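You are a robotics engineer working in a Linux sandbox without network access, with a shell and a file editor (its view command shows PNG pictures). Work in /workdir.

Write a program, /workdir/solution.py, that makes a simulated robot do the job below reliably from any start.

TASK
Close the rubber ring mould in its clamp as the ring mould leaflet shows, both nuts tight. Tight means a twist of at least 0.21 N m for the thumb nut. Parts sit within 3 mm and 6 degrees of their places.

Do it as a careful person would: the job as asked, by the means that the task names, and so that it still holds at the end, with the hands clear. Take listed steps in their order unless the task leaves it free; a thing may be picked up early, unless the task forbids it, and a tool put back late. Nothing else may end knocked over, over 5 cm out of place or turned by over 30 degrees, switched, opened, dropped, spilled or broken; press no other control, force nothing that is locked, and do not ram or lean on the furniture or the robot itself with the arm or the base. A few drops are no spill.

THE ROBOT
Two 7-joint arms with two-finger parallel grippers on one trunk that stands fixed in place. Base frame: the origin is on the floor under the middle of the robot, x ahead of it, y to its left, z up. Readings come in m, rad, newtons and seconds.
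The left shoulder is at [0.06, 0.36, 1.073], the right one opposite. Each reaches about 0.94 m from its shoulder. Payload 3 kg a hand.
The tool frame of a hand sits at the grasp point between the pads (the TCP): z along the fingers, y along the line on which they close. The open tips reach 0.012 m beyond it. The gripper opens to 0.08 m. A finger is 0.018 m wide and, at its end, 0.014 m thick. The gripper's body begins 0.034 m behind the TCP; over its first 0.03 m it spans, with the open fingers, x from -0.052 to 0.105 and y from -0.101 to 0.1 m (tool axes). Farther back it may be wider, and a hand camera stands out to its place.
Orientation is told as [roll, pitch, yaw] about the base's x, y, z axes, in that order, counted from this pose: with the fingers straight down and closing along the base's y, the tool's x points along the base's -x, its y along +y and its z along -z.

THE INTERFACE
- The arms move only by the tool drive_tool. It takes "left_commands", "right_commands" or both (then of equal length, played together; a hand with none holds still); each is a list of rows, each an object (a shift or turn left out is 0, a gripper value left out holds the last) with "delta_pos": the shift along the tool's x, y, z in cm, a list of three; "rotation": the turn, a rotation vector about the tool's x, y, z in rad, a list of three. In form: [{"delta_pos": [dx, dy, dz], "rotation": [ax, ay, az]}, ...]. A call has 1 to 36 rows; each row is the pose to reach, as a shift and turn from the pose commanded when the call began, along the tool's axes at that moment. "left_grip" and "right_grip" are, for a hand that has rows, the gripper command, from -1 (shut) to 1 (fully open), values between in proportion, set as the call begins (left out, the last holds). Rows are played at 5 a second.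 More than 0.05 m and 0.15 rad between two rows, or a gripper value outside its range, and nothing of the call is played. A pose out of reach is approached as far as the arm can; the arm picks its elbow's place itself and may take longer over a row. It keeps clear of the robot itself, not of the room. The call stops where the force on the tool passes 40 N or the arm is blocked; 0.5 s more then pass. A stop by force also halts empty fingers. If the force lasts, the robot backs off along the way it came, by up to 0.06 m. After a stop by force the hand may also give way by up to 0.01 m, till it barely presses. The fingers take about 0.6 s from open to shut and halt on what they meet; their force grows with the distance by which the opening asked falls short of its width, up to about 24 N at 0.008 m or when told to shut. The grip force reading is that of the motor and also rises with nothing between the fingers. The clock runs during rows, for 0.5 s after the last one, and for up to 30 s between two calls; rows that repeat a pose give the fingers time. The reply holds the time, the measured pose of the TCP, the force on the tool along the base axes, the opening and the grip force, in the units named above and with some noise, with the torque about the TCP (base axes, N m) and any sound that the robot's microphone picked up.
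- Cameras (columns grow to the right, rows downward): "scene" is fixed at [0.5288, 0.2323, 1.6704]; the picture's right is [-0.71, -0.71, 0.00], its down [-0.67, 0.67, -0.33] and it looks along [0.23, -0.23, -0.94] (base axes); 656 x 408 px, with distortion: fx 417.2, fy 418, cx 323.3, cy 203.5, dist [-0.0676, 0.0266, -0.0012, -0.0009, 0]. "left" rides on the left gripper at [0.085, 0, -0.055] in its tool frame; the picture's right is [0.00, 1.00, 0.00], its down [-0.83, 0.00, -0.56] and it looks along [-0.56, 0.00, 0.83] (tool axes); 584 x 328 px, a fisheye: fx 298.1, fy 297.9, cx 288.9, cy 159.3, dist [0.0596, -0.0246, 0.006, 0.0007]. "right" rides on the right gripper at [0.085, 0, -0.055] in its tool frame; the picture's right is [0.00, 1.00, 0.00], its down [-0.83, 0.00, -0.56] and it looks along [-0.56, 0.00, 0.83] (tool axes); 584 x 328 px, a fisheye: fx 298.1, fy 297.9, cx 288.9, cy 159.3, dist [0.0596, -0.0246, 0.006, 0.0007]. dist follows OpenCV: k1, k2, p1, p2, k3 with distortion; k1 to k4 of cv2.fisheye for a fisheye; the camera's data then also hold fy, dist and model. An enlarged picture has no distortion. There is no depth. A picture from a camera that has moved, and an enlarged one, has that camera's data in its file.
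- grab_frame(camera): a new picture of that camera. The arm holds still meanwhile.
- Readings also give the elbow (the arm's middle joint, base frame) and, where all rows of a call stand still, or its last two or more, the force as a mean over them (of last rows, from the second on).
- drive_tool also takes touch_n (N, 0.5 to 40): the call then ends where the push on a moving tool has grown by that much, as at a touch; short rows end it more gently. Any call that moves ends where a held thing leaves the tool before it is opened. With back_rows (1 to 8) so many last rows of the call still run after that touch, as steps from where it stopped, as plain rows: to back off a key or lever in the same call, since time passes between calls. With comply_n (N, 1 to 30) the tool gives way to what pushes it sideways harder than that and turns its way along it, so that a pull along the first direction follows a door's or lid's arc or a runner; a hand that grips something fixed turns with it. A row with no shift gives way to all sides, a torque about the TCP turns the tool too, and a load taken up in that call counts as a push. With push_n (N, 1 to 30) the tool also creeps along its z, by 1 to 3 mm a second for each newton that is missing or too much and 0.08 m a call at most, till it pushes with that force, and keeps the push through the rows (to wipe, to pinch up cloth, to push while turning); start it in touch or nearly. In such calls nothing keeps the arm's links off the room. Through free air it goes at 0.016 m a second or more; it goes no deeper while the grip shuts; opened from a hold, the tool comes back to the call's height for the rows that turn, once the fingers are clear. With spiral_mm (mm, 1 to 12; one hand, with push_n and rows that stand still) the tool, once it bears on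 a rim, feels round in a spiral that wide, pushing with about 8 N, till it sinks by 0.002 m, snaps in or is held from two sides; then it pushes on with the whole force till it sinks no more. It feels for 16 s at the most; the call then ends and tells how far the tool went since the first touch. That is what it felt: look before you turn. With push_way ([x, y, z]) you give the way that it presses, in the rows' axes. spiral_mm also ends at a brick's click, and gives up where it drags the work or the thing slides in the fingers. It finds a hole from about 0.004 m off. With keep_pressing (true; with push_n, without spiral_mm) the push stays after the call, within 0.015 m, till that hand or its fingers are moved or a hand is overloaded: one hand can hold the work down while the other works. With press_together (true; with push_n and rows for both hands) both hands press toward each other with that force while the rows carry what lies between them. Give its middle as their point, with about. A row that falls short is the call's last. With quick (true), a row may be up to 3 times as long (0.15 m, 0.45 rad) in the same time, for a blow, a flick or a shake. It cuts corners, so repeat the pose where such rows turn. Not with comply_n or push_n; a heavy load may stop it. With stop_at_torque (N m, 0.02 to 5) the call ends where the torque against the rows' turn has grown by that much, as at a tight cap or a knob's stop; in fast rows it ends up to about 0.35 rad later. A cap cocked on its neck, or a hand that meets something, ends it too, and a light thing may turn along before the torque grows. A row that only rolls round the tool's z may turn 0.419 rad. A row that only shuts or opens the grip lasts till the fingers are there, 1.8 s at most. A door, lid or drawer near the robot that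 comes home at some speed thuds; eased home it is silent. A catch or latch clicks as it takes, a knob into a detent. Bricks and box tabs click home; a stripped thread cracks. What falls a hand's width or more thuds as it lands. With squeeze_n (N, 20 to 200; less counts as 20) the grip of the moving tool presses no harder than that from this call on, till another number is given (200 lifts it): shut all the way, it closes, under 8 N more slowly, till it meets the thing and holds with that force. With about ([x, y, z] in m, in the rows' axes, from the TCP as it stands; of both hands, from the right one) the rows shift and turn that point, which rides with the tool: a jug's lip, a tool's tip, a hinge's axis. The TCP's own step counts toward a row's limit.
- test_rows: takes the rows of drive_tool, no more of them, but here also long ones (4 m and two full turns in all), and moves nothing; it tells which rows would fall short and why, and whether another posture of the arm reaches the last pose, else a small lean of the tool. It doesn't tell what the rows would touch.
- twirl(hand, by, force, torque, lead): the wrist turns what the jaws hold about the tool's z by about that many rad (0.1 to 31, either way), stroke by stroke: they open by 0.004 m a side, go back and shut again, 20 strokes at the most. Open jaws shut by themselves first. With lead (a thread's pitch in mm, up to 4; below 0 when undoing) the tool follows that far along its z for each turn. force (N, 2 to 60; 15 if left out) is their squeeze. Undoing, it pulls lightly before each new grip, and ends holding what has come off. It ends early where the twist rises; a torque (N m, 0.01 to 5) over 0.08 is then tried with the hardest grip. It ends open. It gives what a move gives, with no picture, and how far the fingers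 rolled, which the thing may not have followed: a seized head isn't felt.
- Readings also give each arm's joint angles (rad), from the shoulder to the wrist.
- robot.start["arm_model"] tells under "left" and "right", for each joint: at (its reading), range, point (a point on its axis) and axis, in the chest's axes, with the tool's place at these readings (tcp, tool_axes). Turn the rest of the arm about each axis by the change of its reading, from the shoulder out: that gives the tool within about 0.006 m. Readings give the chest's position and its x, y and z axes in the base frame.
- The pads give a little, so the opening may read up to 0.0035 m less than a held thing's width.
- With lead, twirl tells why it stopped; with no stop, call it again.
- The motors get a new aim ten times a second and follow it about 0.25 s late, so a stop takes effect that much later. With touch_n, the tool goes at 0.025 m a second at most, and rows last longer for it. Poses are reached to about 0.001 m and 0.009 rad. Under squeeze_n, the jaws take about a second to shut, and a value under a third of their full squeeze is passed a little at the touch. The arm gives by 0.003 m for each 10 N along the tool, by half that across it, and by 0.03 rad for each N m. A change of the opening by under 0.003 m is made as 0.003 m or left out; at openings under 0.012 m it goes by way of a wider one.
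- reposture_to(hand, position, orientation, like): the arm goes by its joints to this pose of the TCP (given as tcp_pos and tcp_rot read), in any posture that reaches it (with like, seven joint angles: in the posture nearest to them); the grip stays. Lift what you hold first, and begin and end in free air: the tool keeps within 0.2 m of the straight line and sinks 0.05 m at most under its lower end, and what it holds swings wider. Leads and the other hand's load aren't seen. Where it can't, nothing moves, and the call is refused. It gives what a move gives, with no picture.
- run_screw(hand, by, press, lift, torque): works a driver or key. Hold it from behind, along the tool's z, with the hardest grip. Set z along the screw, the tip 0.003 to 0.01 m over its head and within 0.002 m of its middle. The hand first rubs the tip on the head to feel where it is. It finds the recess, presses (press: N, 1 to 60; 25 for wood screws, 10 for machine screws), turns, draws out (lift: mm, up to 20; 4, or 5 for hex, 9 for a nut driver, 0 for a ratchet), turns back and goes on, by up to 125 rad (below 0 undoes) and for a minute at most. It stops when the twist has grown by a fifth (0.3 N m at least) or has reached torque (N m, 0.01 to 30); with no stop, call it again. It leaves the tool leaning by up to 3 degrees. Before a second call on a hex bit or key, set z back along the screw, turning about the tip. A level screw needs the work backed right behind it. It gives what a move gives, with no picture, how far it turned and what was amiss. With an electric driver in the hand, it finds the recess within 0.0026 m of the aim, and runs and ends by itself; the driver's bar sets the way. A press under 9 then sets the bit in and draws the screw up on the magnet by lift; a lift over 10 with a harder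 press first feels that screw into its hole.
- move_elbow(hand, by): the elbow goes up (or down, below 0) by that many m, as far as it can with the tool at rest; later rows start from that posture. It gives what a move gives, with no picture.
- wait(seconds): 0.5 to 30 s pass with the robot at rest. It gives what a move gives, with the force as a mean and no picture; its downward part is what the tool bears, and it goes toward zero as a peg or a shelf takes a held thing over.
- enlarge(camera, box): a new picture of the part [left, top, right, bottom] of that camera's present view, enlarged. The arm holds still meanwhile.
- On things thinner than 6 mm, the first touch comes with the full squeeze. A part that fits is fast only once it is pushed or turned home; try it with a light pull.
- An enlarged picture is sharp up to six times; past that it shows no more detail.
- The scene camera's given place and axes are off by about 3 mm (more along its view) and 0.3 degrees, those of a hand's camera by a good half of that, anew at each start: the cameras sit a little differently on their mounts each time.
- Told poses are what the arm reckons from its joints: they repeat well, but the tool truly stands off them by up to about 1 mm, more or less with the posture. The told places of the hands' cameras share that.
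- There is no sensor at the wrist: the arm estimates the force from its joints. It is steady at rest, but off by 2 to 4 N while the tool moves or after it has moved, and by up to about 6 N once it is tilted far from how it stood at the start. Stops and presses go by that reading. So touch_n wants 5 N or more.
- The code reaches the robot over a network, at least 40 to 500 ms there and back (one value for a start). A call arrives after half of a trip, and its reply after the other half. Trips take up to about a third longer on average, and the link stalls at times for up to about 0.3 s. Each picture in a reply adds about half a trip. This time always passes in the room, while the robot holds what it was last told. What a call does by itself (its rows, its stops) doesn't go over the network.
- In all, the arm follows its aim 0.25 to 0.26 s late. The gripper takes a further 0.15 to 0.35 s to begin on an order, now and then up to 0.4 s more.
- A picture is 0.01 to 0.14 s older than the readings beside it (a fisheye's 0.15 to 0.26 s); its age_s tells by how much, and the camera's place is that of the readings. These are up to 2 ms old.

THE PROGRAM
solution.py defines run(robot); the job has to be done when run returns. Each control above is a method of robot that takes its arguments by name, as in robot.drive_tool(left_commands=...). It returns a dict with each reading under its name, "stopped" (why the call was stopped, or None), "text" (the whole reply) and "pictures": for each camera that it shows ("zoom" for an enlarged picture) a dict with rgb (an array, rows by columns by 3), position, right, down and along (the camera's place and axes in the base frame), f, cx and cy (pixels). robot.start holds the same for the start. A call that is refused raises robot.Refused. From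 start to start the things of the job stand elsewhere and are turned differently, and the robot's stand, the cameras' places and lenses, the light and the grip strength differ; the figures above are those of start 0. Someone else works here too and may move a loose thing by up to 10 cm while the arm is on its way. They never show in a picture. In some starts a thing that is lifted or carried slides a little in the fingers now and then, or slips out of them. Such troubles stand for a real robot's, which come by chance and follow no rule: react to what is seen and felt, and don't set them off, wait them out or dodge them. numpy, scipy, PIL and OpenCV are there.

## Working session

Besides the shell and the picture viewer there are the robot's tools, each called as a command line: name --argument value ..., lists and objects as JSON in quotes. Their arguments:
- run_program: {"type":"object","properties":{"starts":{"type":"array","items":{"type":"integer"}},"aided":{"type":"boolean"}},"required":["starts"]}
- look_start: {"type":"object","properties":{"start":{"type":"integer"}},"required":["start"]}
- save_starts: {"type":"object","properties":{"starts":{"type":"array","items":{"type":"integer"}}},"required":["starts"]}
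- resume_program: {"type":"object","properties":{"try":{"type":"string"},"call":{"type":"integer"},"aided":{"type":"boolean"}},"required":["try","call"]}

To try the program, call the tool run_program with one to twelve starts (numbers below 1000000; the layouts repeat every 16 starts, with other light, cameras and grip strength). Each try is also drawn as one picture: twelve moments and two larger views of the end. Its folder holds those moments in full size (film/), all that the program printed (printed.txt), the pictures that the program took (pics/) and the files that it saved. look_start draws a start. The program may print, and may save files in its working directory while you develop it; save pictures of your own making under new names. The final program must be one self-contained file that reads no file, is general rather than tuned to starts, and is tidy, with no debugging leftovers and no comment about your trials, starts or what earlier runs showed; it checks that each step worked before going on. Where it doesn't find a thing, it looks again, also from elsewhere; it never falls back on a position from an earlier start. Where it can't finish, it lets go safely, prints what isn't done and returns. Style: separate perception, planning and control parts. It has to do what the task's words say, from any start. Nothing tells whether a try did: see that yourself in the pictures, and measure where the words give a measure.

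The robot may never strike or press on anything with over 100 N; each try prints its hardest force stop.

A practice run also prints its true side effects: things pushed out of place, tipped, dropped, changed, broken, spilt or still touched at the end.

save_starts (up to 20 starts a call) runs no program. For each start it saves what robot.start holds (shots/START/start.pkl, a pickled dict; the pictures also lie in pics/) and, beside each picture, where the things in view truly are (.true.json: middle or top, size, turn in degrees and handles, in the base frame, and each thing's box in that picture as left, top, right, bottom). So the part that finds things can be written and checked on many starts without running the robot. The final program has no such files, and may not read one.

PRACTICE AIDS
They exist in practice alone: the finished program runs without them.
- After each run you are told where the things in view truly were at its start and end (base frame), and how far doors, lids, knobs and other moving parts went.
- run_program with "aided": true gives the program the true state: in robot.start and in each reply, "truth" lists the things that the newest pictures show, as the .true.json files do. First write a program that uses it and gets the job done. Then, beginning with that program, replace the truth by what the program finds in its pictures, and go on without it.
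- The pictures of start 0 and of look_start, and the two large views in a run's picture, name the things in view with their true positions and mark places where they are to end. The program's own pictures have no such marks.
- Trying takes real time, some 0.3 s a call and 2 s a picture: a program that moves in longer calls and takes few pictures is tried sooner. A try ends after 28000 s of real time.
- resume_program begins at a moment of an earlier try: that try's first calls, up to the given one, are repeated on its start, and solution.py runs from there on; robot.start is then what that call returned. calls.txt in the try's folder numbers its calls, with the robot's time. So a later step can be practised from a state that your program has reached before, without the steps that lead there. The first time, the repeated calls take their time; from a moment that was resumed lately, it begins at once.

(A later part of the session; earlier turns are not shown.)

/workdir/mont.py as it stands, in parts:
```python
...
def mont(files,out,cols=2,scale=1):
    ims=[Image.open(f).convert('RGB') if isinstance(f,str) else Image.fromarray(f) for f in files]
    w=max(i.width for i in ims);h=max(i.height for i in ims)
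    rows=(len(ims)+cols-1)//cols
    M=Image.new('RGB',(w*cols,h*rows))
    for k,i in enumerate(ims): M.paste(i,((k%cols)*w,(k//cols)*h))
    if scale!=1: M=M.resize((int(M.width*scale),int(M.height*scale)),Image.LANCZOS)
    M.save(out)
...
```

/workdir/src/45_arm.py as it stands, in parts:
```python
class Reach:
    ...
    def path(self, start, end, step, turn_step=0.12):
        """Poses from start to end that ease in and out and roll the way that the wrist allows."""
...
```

```bash
cd /workdir && cat src/30_fit.py src/45_arm.py dl.py mont.py
```

```text
# ======================================================================================
# Perception
# ======================================================================================

class View:
    """An undistorted picture, the camera's pose, and the things that may stand in its way."""

    def __init__(self, picture, camera, tool=None, opening=0.0):
        self.rgb = np.asarray(picture["rgb"], np.uint8)
        self.image = cv2.GaussianBlur(self.rgb.astype(np.float32), (0, 0), 0.8)
        self.focal = np.array([picture["f"], picture.get("fy", picture["f"])])
        self.centre = np.array([picture["cx"], picture["cy"]])
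        self.camera, self.tool, self.opening = camera, tool, opening

    @property
    def eye(self):
        return self.camera[:3, 3]

    def local(self, points):
        return (points - self.eye) @ self.camera[:3, :3]

    def project(self, points):
        local = self.local(points)
        return self.centre + self.focal * local[..., :2] / np.maximum(local[..., 2:], 1e-3)

    def on_level(self, pixels, z):
        """Where the rays through the pixels meet a level plane."""
        slopes = (np.asarray(pixels) - self.centre) / self.focal
        rays = np.concatenate([slopes, np.ones_like(slopes[..., :1])], -1) @ self.camera[:3, :3].T
        return self.eye + rays * (z - self.eye[2]) / np.minimum(rays[..., 2:], -1e-3)

    def contains(self, pixels, border=4):
        return ((pixels > border) & (pixels < np.array(self.rgb.shape[1::-1]) - 1 - border)).all(-1)

    def sample(self, pixels, image=None):
        image = self.image if image is None else image
        flat = np.asarray(pixels, np.float32).reshape(-1, 2)
        padded = np.resize(flat, (int(np.ceil(len(flat) / 512)) or 1, 512, 2))
        values = cv2.remap(image, padded[..., 0], padded[..., 1], cv2.INTER_LINEAR, borderMode=cv2.BORDER_REPLICATE)
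        return values.reshape(-1, *image.shape[2:])[:len(flat)].reshape(*np.shape(pixels)[:-1], *image.shape[2:])

    def hidden(self, points, things, margin):
        hidden = np.zeros(len(points), bool)
        for solids, pose in things:
            back = inverse(pose)
            eye, local = transform(back, self.eye), transform(back, points)
            for solid in solids:
                hidden |= solid.hides(eye, local, margin)
        return hidden

    def clear_of(self, points, others):
        """Which points are in the picture, with neither the hand nor another thing before them."""
        things = list(others) + [(hand_solids(self.opening), self.tool)]
        return self.contains(self.project(points)) & ~self.hidden(points, things, 0.8 * MM)


def visible_edges(view, shape, pose, others):
    """The samples of the shape's edges that the view shows, in the shape's own frame."""
    eye = transform(inverse(pose), view.eye)
    edges = np.concatenate([shape.edges] + [side.flanks(eye) for side in shape.round_sides])
    points = transform(pose, edges[:, :3])
    facing = np.abs((unit(edges[:, :3] - eye) * edges[:, 3:]).sum(-1)) < 0.97
    return edges[facing & view.clear_of(points, others) & ~view.hidden(points, [(shape.solids, pose)], -0.25 * MM)]


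def projected_edges(view, edges, pose):
    """The edge samples as points, pixels and unit normals in the picture."""
    points = transform(pose, edges[:, :3])
    pixels = view.project(points)
    along = unit(view.project(points + 0.1 * MM * edges[:, 3:] @ pose[:3, :3].T) - pixels)
    return points, pixels, np.stack([-along[:, 1], along[:, 0]], -1)


def nearest_steps(view, pixels, normals, reach):
    """How far along each normal the colour steps most sharply, and how clear that step is (0 to 1)."""
    offsets = np.arange(-reach - 2, reach + 3)
    along = np.stack([normals[:, 1], -normals[:, 0]], -1)
    grid = (pixels[:, None, None] + offsets[None, :, None, None] * normals[:, None, None]
            + np.array([-2, 0, 2])[None, None, :, None] * along[:, None, None])
    profile = view.sample(grid).mean(2)
    steps = np.linalg.norm(profile[:, 2:] - profile[:, :-2], axis=-1)
    contrast = steps[:, 1:-1] / (profile[:, 2:-2].mean(-1) + 40)
    peaks = (steps[:, 1:-1] >= steps[:, :-2]) & (steps[:, 1:-1] > steps[:, 2:])
    merit = peaks * np.minimum(contrast, 0.5) * np.exp(-0.7 * (offsets[2:-2] / reach) ** 2)
    rows, best = np.arange(len(pixels)), merit.argmax(1)
    before, peak, after = (steps[rows, best + k] for k in range(3))
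    fraction = 0.5 * (before - after) / np.minimum(before - 2 * peak + after, -1e-6)
    clarity = peaks[rows, best] * np.clip((contrast[rows, best] - 0.035) / 0.1, 0, 1)
    return offsets[2:-2][best] + np.clip(fraction, -0.5, 0.5), clarity


def edge_equations(view, edges, pose, reach):
    """Pixel misfits of the edges, their weights, and their slopes for a step of the part and of the camera."""
    points, pixels, normals = projected_edges(view, edges, pose)
    local = view.local(points)
    reach = int(np.clip(reach * view.focal[0] / local[:, 2].mean(), 3, 30))
    misfits, clarity = nearest_steps(view, pixels, normals, reach)
    slope = normals * view.focal / local[:, 2:]
    slope = np.column_stack([slope, -(slope * local[:, :2]).sum(-1) / local[:, 2]])
    world = slope @ view.camera[:3, :3].T
    by_part = np.hstack([world, np.cross(points - pose[:3, 3], world)])
    by_camera = -np.hstack([slope, np.cross(local, slope)])
    return misfits, clarity, by_part, by_camera, reach


def solve_robustly(slopes, misfits, clarity, scale, prior_weights, prior_misfits):
    """Least squares that discounts stray edges; all edges together count as a few dozen measurements."""
    step = np.zeros(slopes.shape[1])
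    share = min(1.0, 60 / max(clarity.sum(), 1)) / 0.5 ** 2
    for width in (2 * scale, scale, scale):
        weights = share * clarity / (1 + ((misfits - slopes @ step) / width) ** 2) ** 2
        normal = (slopes * weights[:, None]).T @ slopes + np.diag(prior_weights)
        step = np.linalg.solve(normal, slopes.T @ (weights * misfits) + prior_weights * prior_misfits)
    return step


def pose_difference(target, pose):
    return np.concatenate([target[:3, 3] - pose[:3, 3], rotation_vector(target[:3, :3] @ pose[:3, :3].T)])


def fit_pose(views, shape, pose, leeway, others=(), anchor=None, reach=2 * MM):
    """Draw the shape's edges onto those in the views; leeway says how far each freedom may leave the anchor.

    Returns the pose and the share of the visible edges that the pictures bear out.
    """
    anchor = pose if anchor is None else anchor
    support = 0.0
    for stage in (1, 1, 0.6, 0.6, 0.3, 0.3, 0.2):
        shown = [(view, visible_edges(view, shape, pose, others)) for view in views]
        equations = [edge_equations(view, edges, pose, stage * reach) for view, edges in shown if len(edges) > 8]
        if not equations:
            return pose, 0.0
        misfits, clarity, slopes = (np.concatenate([part[k] for part in equations]) for k in range(3))
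        scale = max(1.2, 0.35 * max(part[4] for part in equations))
        step = solve_robustly(slopes, misfits, clarity, scale, np.asarray(leeway) ** -2.0, pose_difference(anchor, pose))
        support = float((np.minimum(2 * clarity, 1) * (np.abs(misfits - slopes @ step) < 1.3)).mean())
        pose = nudged(pose, step)
    return pose, support


def fit_mount(views, shape, pose, others):
    """The small step of the camera on its mount that makes all views of one resting part agree.

    Returns the step, the part's pose, and the misfit that is left in pixels.
    """
    told = [view.camera for view in views]
    mount = np.zeros(6)
    leeway = np.array([0.02, 0.02, 0.02, 1e-3, 1e-3, 0.3] + [1.5 * MM] * 3 + [0.003] * 3)
    left = np.inf
    for reach in (3.5, 3.5, 2, 2, 1, 1, 0.7, 0.7):
        equations = [edge_equations(view, visible_edges(view, shape, pose, others), pose, reach * MM) for view in views]
        misfits, clarity, by_part, by_camera = (np.concatenate([part[k] for part in equations]) for k in range(4))
        slopes = np.hstack([by_part, by_camera])
        prior = np.concatenate([np.zeros(3), swing_between(pose[:3, 2], UP), -mount])
        step = solve_robustly(slopes, misfits, clarity, 0.5 * equations[0][4], (0.25 * leeway) ** -2.0, prior)
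        pose, mount = nudged(pose, step[:6]), mount + step[6:]
        left = float(np.median(np.abs(misfits - slopes @ step)))
        for view, camera in zip(views, told):
            view.camera = camera @ nudged(np.eye(4), mount)
    return mount, pose, left


class Reach:
    """What one arm can reach, and the paths of its tool."""

    STRETCH_MARGIN = 0.014
    ROLL_MARGIN = 0.3

    def __init__(self, model, chest, side):
        points = np.array(model["point"]) + chest
        axes = np.array(model["axis"])
        start = make_pose(np.array(model["tcp"]) + chest, np.array(model["tool_axes"]).T)
        wrist = transform(inverse(start), points[5])
        self.side = side
        self.shoulder = points[0]
        self.stretch = np.linalg.norm(points[3] - points[0]) + np.linalg.norm(points[5] - points[3])
        self.wrist_back, self.wrist_aside = -wrist[2], np.hypot(*wrist[:2])
        roll = np.arctan2(wrist[1], wrist[0])
        self.roll_range = np.sort(roll - np.sign(axes[6] @ start[:3, 2]) * (np.array(model["range"][6]) - model["at"][6]))

    def _outward(self, pose):
        """The direction from the wrist to the tool's axis, with the elbow up."""
        along = pose[:3, 2]
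        forearm = unit(unit(pose[:3, 3] - self.wrist_back * along - self.shoulder) - 0.25 * UP)
        return unit(forearm - (forearm @ along) * along)

    def slack(self, pose):
        """How much farther the arm could still stretch at this pose."""
        wrist = pose[:3, 3] - self.wrist_back * pose[:3, 2] - self.wrist_aside * self._outward(pose)
        return self.stretch - self.STRETCH_MARGIN - np.linalg.norm(wrist - self.shoulder)

    def roll(self, pose):
        """The last joint's turn at this pose, counted anticlockwise from above."""
        outward = self._outward(pose) @ pose[:3, :3]
        middle = self.roll_range.mean()
        return middle + wrapped(np.arctan2(-outward[1], -outward[0]) - middle)

    def roll_slack(self, pose):
        roll = self.roll(pose)
        return min(roll - self.roll_range[0], self.roll_range[1] - roll) - self.ROLL_MARGIN

    def allows(self, pose):
        return self.slack(pose) > 0 and self.roll_slack(pose) > 0

    def _swing_and_twist(self, pose):
        swing = swing_between(-UP, pose[:3, 2])
        twist = yaw_of(rotation(-swing) @ pose[:3, :3] @ FINGERS_DOWN)
        offset = pose[:3, 3] - self.shoulder
        expected = np.arctan2(offset[1], offset[0]) + self.roll(pose)
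        return np.append(swing, expected + wrapped(twist - expected))

    def path(self, start, end, step, turn_step=0.12):
        """Poses from start to end that ease in and out and roll the way that the wrist allows."""
        first, last = self._swing_and_twist(start), self._swing_and_twist(end)
        travel = end[:3, 3] - start[:3, 3]
        length = max(np.linalg.norm(travel) / step, np.linalg.norm(last - first) / turn_step)
        count = int(np.ceil(length)) + (2 if length > 2 else 0) or 1
        pace = np.minimum(1, np.minimum(np.arange(count) + 1, count - np.arange(count)) / 3) if length > 2 else np.ones(count)
        pace = pace if pace.sum() >= length else np.insert(pace, count // 2, 1.0)
        poses = []
        for share in np.cumsum(pace) / pace.sum():
            turn = first + share * (last - first)
            poses.append(make_pose(start[:3, 3] + share * travel, rotation(turn[:3]) @ tool_axes(turn[3])))
        return poses


import pickle,sys,glob,json,time
for f in sorted(glob.glob('/workdir/src/[0-4]*.py')): exec(compile(open(f).read(),f,'exec'))
from mont import mont
np.set_printoptions(precision=2,suppress=True,linewidth=170)
def cam(p):
    A=np.array([p['right'],p['down'],p['along']]).T; U,_,V=np.linalg.svd(A); return make_pose(p['position'],U@V)
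def draw(v,sh,pose,oth=(),im=None,col=(255,0,0)):
    im=v.rgb.copy() if im is None else im;e=visible_edges(v,sh,pose,oth)
    for p in v.project(transform(pose,e[:,:3])): cv2.circle(im,(int(p[0]*8),int(p[1]*8)),7,col,-1,cv2.LINE_AA,3)
    return im
NAMES={'yellow mould half':YELLOW,'pink mould half':PINK,'pressure plate':PLATE,'mould clamp':CLAMP,'slim brass core':SLIM,'stout brass core':STOUT,'brass sprue bush':BUSH,'thumb nut':NUT}
def truth(s):
    T={}
    for c in('scene','left','right'):
        for t in json.load(open(f'/workdir/shots/{s%16}/pics/000_{c}.true.json'))['things']: T[(t['name'],tuple(t['centre']))]=t
    return [(NAMES[t['name']],flat_pose(*t['centre'][:2],.74,np.radians(t['yaw']))) for t in T.values() if t['name'] in NAMES]
import sys
from PIL import Image
def mont(files,out,cols=2,scale=1):
    ims=[Image.open(f).convert('RGB') if isinstance(f,str) else Image.fromarray(f) for f in files]
    w=max(i.width for i in ims);h=max(i.height for i in ims)
    rows=(len(ims)+cols-1)//cols
    M=Image.new('RGB',(w*cols,h*rows))
    for k,i in enumerate(ims): M.paste(i,((k%cols)*w,(k//cols)*h))
    if scale!=1: M=M.resize((int(M.width*scale),int(M.height*scale)),Image.LANCZOS)
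    M.save(out)
if __name__=='__main__':
    mont(sys.argv[4:],sys.argv[1],int(sys.argv[2]),float(sys.argv[3]))
```

```bash
cd /workdir && cat dev_collect.py dev_survey.py; wc solution.py
```

```text
import pickle,json,glob
class H:
    def __init__(s,robot,side,box):
        s.r=robot;s.side=side;s.box=box
        s.reach=Reach(robot.start['arm_model'][side],np.array(robot.start['chest position']),side)
    @property
    def pose(s):
        l=s.box['last'];return make_pose(l[s.side+'_tcp_pos'],Rotation.from_euler('xyz',l[s.side+'_tcp_rot']).as_matrix()@FINGERS_DOWN)
    def go(s,T):
        P=s.reach.path(s.pose,T,0.045)
        while P:
            A=inverse(s.pose);ch,P=P[:22],P[22:]
            rows=[dict(delta_pos=list((A@p)[:3,3]*100),rotation=list(rotation_vector(A@p))) for p in ch]
            s.box['last']=s.r.drive_tool(**{s.side+'_commands':rows})
        e=inverse(T)@s.pose
        l=s.box['last']
        if np.linalg.norm(e[:3,3])>.003 or l['stopped']: print('SHORT',np.round(e[:3,3],3),np.round(rotation_vector(e),2),l['stopped'],l['text'][-150:])
        s.box['j'].append((s.side,s.reach.roll(s.pose),s.reach.roll_range,s.reach.slack(s.pose),l[s.side+'_joint angles']))
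    def shot(s,tag,X,size):
        T=s.pose;c=transform(inverse(T),X)-[0.085,0,-0.055]
        x,y,z=c[1],c@[-0.8269,0,-0.5623],c@[-0.5623,0,0.8269]
        r=np.hypot(x,y);th=np.arctan2(r,z);u=289+298*th*x/r;v=160+298*th*y/r
        h=max(49,min(163,298*size/2/z));u=np.clip(u,h,584-h);v=np.clip(v,h,328-h)
        r=s.r.enlarge(camera=s.side,box=[int(u-h),int(v-h),int(u+h),int(v+h)])
        s.box['log'].append(dict(tag=tag,side=s.side,pic=r['pictures']['zoom'],tool=T,width=s.box['last'][s.side+'_gripper_width']))
def run(robot):
    box=dict(last=robot.start,log=[],j=[])
    hs={k:H(robot,k,box) for k in('left','right')}
    T={}
    for s in range(16):
        d=pickle.load(open(f'/workdir/shots/{s}/start.pkl','rb'))
        names={t['name']:t for t in robot.start['truth']}
        cur={}
        for c in('scene','left','right'):
            for t in json.load(open(f'/workdir/shots/{s}/pics/000_{c}.true.json'))['things']: cur[t['name']]=t
        if cur['mould clamp']['centre']==names['mould clamp']['centre']: T=cur
    park={'left':make_pose((0.38,0.5,1.05),tool_axes(0)),'right':make_pose((0.38,-0.5,1.05),tool_axes(0))}
    hs['right'].go(park['right'])
    h=hs['left']
    for name,size in(('yellow mould half',.11),('pink mould half',.11),('mould clamp',.22),('pressure plate',.18),('slim brass core',.05),('stout brass core',.05),('brass sprue bush',.06),('thumb nut',.06)):
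        X=np.array(T[name]['centre'])
        up=0.13 if size>.15 else 0.08
        az=np.arctan2(X[1]-.36,X[0]-.06)
        for yaw,tilt in((1.4,0),(0,0),(0,-.45),(-1.4,0),(-2.9,0),(-2.9,-.4),(-1.4,.3)):
            R=tool_axes(az+yaw,tilt);P=make_pose(X-R[:,2]*up,R)
            if not h.reach.allows(P) : continue
            h.go(P);h.shot(name,X,size)
    h.go(park['left'])
    pickle.dump((box['log'],box['j'],T),open('log.pkl','wb'))
import pickle,json,glob
class H:
    def __init__(s,robot,side,box):
        s.r=robot;s.side=side;s.box=box
        s.reach=Reach(robot.start['arm_model'][side],np.array(robot.start['chest position']),side)
    @property
    def pose(s):
        l=s.box['last'];return make_pose(l[s.side+'_tcp_pos'],Rotation.from_euler('xyz',l[s.side+'_tcp_rot']).as_matrix()@FINGERS_DOWN)
    def go(s,T):
        P=s.reach.path(s.pose,T,0.045)
        while P:
            A=inverse(s.pose);ch,P=P[:22],P[22:]
            rows=[dict(delta_pos=list((A@p)[:3,3]*100),rotation=list(rotation_vector(A@p))) for p in ch]
            s.box['last']=s.r.drive_tool(**{s.side+'_commands':rows})
        e=inverse(T)@s.pose
        l=s.box['last']
        if np.linalg.norm(e[:3,3])>.003 or l['stopped']: print('SHORT',np.round(e[:3,3],3),np.round(rotation_vector(e),2),l['stopped'],l['text'][-150:])
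        s.box['j'].append((s.side,s.reach.roll(s.pose),s.reach.roll_range,s.reach.slack(s.pose),l[s.side+'_joint angles']))
    def shot(s,tag,X,size):
        T=s.pose;c=transform(inverse(T),X)-[0.085,0,-0.055]
        x,y,z=c[1],c@[-0.8269,0,-0.5623],c@[-0.5623,0,0.8269]
        r=np.hypot(x,y);th=np.arctan2(r,z);u=289+298*th*x/r;v=160+298*th*y/r
        h=max(49,min(163,298*size/2/z));u=np.clip(u,h,584-h);v=np.clip(v,h,328-h)
        r=s.r.enlarge(camera=s.side,box=[int(u-h),int(v-h),int(u+h),int(v+h)])
        s.box['log'].append(dict(tag=tag,side=s.side,pic=r['pictures']['zoom'],tool=T,width=s.box['last'][s.side+'_gripper_width']))

def looking(target,dist,yaw,lean):
    R=tool_axes(yaw,lean-0.597);al=R@[-0.5623,0,0.8269]
    return make_pose(np.array(target)-al*dist-R@[0.085,0,-0.055],R)
def run(robot):
    box=dict(last=robot.start,log=[],j=[])
    hs={k:H(robot,k,box) for k in('left','right')}
    park={'left':make_pose((0.38,0.5,1.07),tool_axes(0)),'right':make_pose((0.38,-0.5,1.07),tool_axes(0))}
    for k,sg in(('right',-1),('left',1)):
        h=hs[k]
        if k=='right': hs['left'].go(park['left'])
        for x,lean in((0.52,0.12),(0.76,0.3)):
            h.go(looking((x,sg*0.16,0.74),0.44,0,lean))
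            r=robot.enlarge(camera=k,box=[128,0,456,328])
            box['log'].append(dict(side=k,pic=r['pictures']['zoom'],tool=h.pose,width=0.08))
        if k=='right': h.go(park[k])
    pickle.dump((box['log'],box['j']),open('log.pkl','wb'))
  284  1189 11732 solution.py
```

```bash
cd /workdir && cat > /tmp/a.py <<'E'
import sys; sys.path.insert(0,'/workdir')
from dl import *
L=[]
for s in (16,17,21):
    log,j=pickle.load(open(f'runs/008_start{s}/log.pkl','rb'))
    L+=[e['pic']['rgb'] for e in log]
    for x in j: print(x[0],round(x[1],2),x[2],round(x[3],3),np.array(x[4]))
mont(L,'v/sv.png',4,0.8)
E
python /tmp/a.py | head -8
```

```text
left -0.41 [-3.65  2.08] 0.375 [-0.16 -0.65 -0.23  2.67 -0.15  1.11 -0.28]
right -0.4 [-2.08  3.65] 0.144 [0.19 0.13 0.17 1.83 0.14 1.64 0.34]
right -0.29 [-2.08  3.65] 0.025 [0.19 0.6  0.13 1.13 0.01 1.69 0.31]
right 0.41 [-2.08  3.65] 0.374 [-0.17 -0.64 -0.22  2.67 -0.14  1.11 -0.29]
left 0.4 [-3.65  2.08] 0.144 [0.16 0.13 0.2  1.83 0.13 1.64 0.34]
left 0.29 [-3.65  2.08] 0.024 [0.18 0.61 0.15 1.12 0.01 1.7  0.31]
left -0.41 [-3.65  2.08] 0.374 [-0.14 -0.65 -0.25  2.67 -0.16  1.11 -0.27]
right -0.4 [-2.08  3.65] 0.145 [0.2  0.12 0.15 1.83 0.14 1.64 0.33]
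```

View /workdir/v/sv.png

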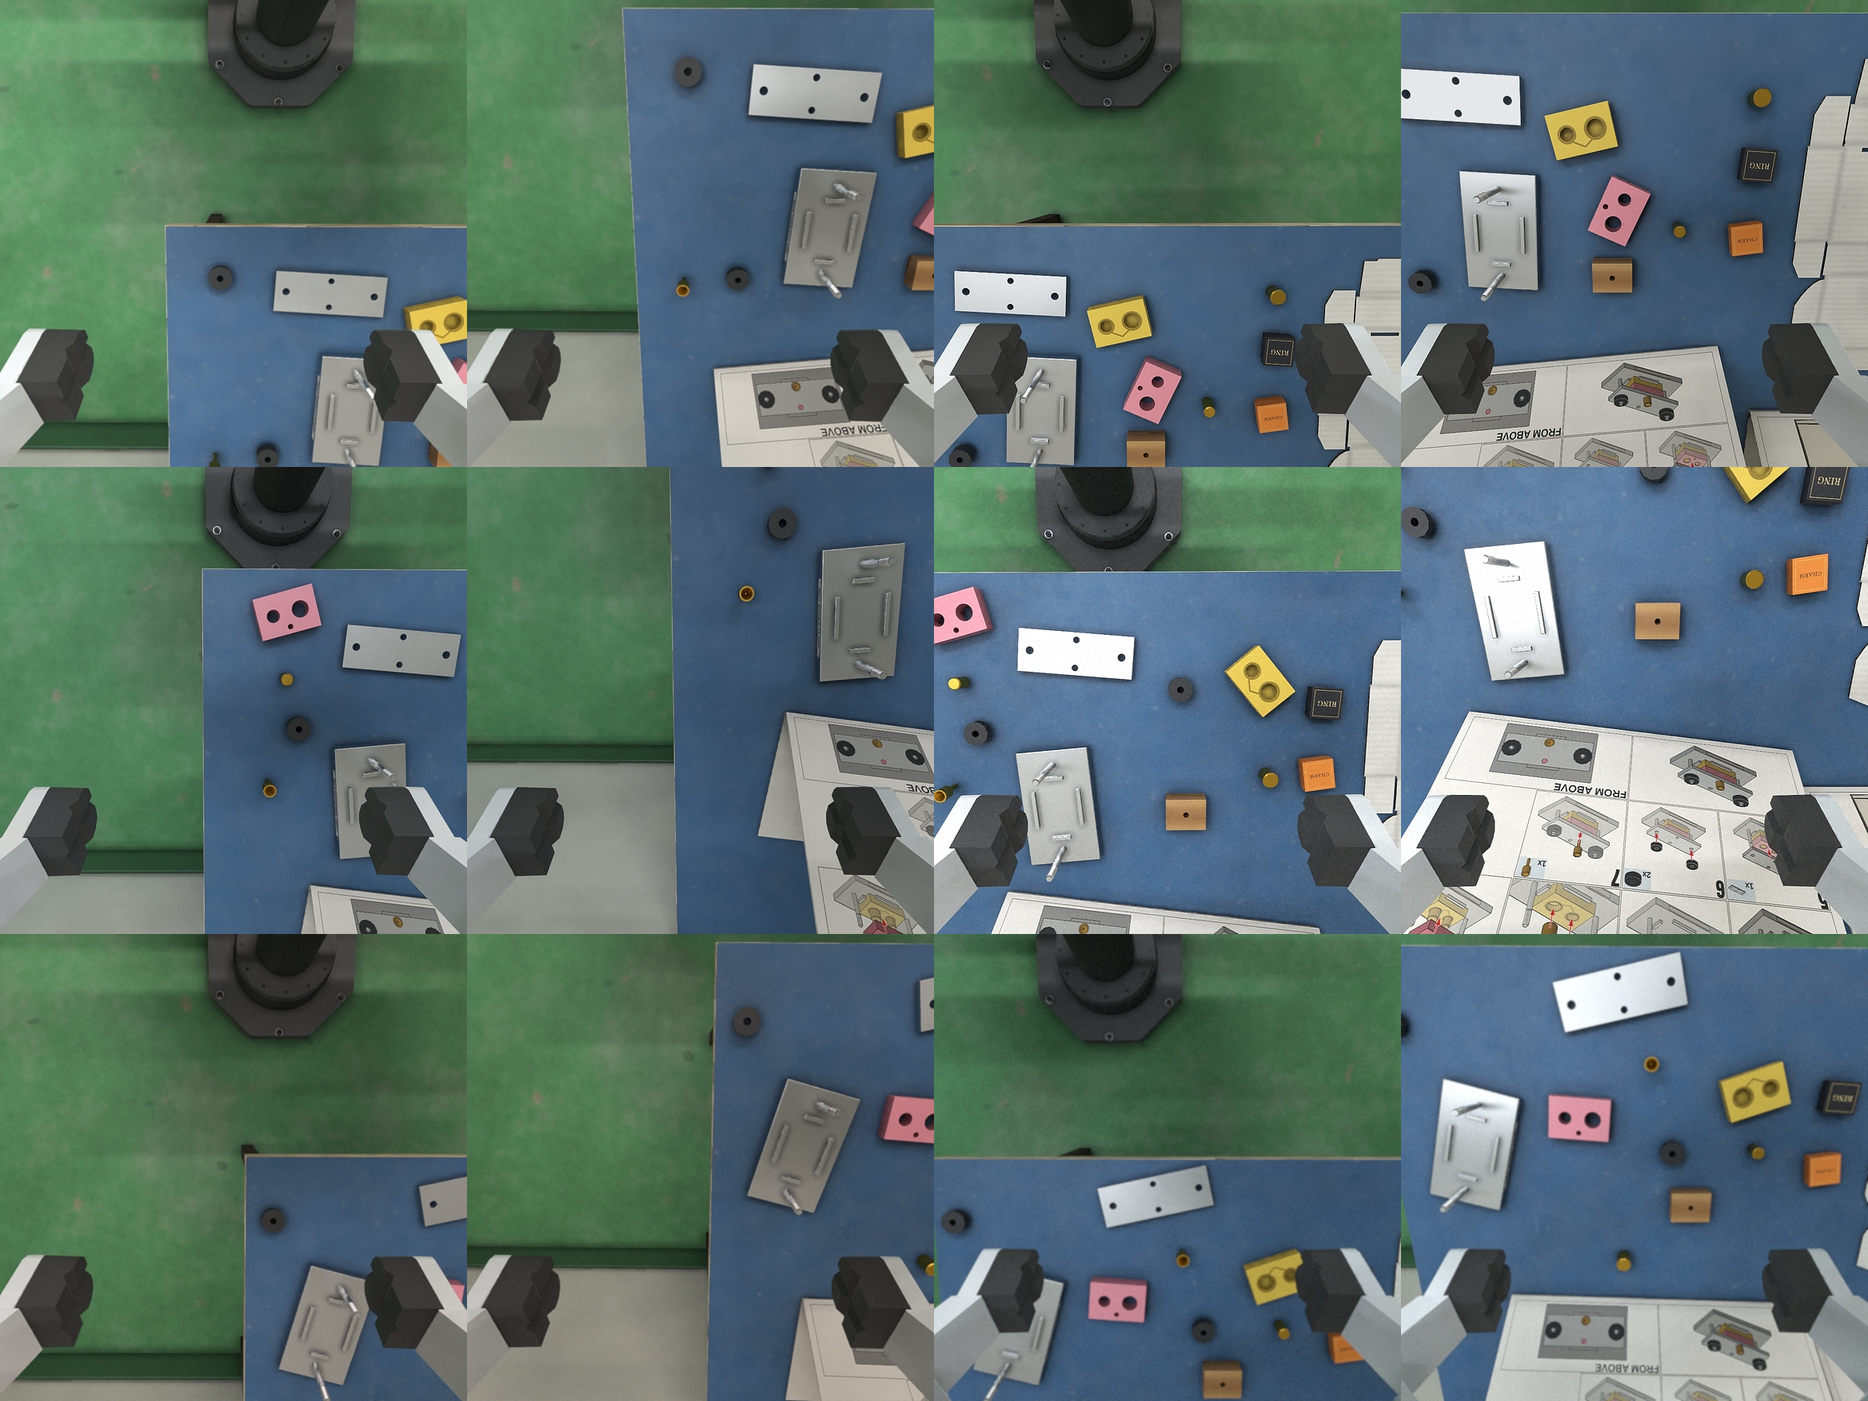

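```bash
cd /workdir && cat > /tmp/a.py <<'E'
import sys; sys.path.insert(0,'/workdir')
from dl import *
d=pickle.load(open('shots/0/start.pkl','rb'))
for s in('left','right'):
    m=d['arm_model'][s]
    for k in m: print(s,k,np.array(m[k]).round(3).tolist())
print(d.keys())
for s in range(16):
    d=pickle.load(open(f'shots/{s}/start.pkl','rb'))
    print(s,np.round(d['chest position'],3),np.round(d['left_tcp_pos'],2),np.round(d['right_tcp_pos'],2),np.round(d['left_tcp_rot'],2),np.round(d['right_tcp_rot'],2))
E
python /tmp/a.py
```

```text
left at [0.316, -0.191, 0.109, 2.345, 0.025, 0.987, 0.409]
left range [[-2.862, 2.862], [-1.728, 1.728], [-2.862, 2.862], [0.105, 3.037], [-2.862, 2.862], [-0.576, 3.124], [-3.648, 2.077]]
left point [[0.06, 0.36, 0.0], [0.06, 0.36, 0.0], [0.003, 0.379, 0.31], [0.077, 0.345, 0.326], [0.411, 0.198, 0.183], [0.411, 0.198, 0.183], [0.492, 0.162, 0.076]]
left axis [[0.0, 0.0, -1.0], [0.311, 0.95, 0.0], [0.181, -0.059, -0.982], [0.411, 0.912, 0.021], [-0.766, 0.332, 0.551], [0.398, 0.917, 0.0], [0.0, 0.0, 1.0]]Traceback (most recent call last):
  File "/tmp/a.py", line 6, in <module>
    for k in m: print(s,k,np.array(m[k]).round(3).tolist())
                          ~~~~~~~~~~~~~~~~~~~~^^^
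numpy._core._exceptions._UFuncOutputCastingError: Cannot cast ufunc 'multiply' output from dtype('float64') to dtype('bool') with casting rule 'same_kind'
```

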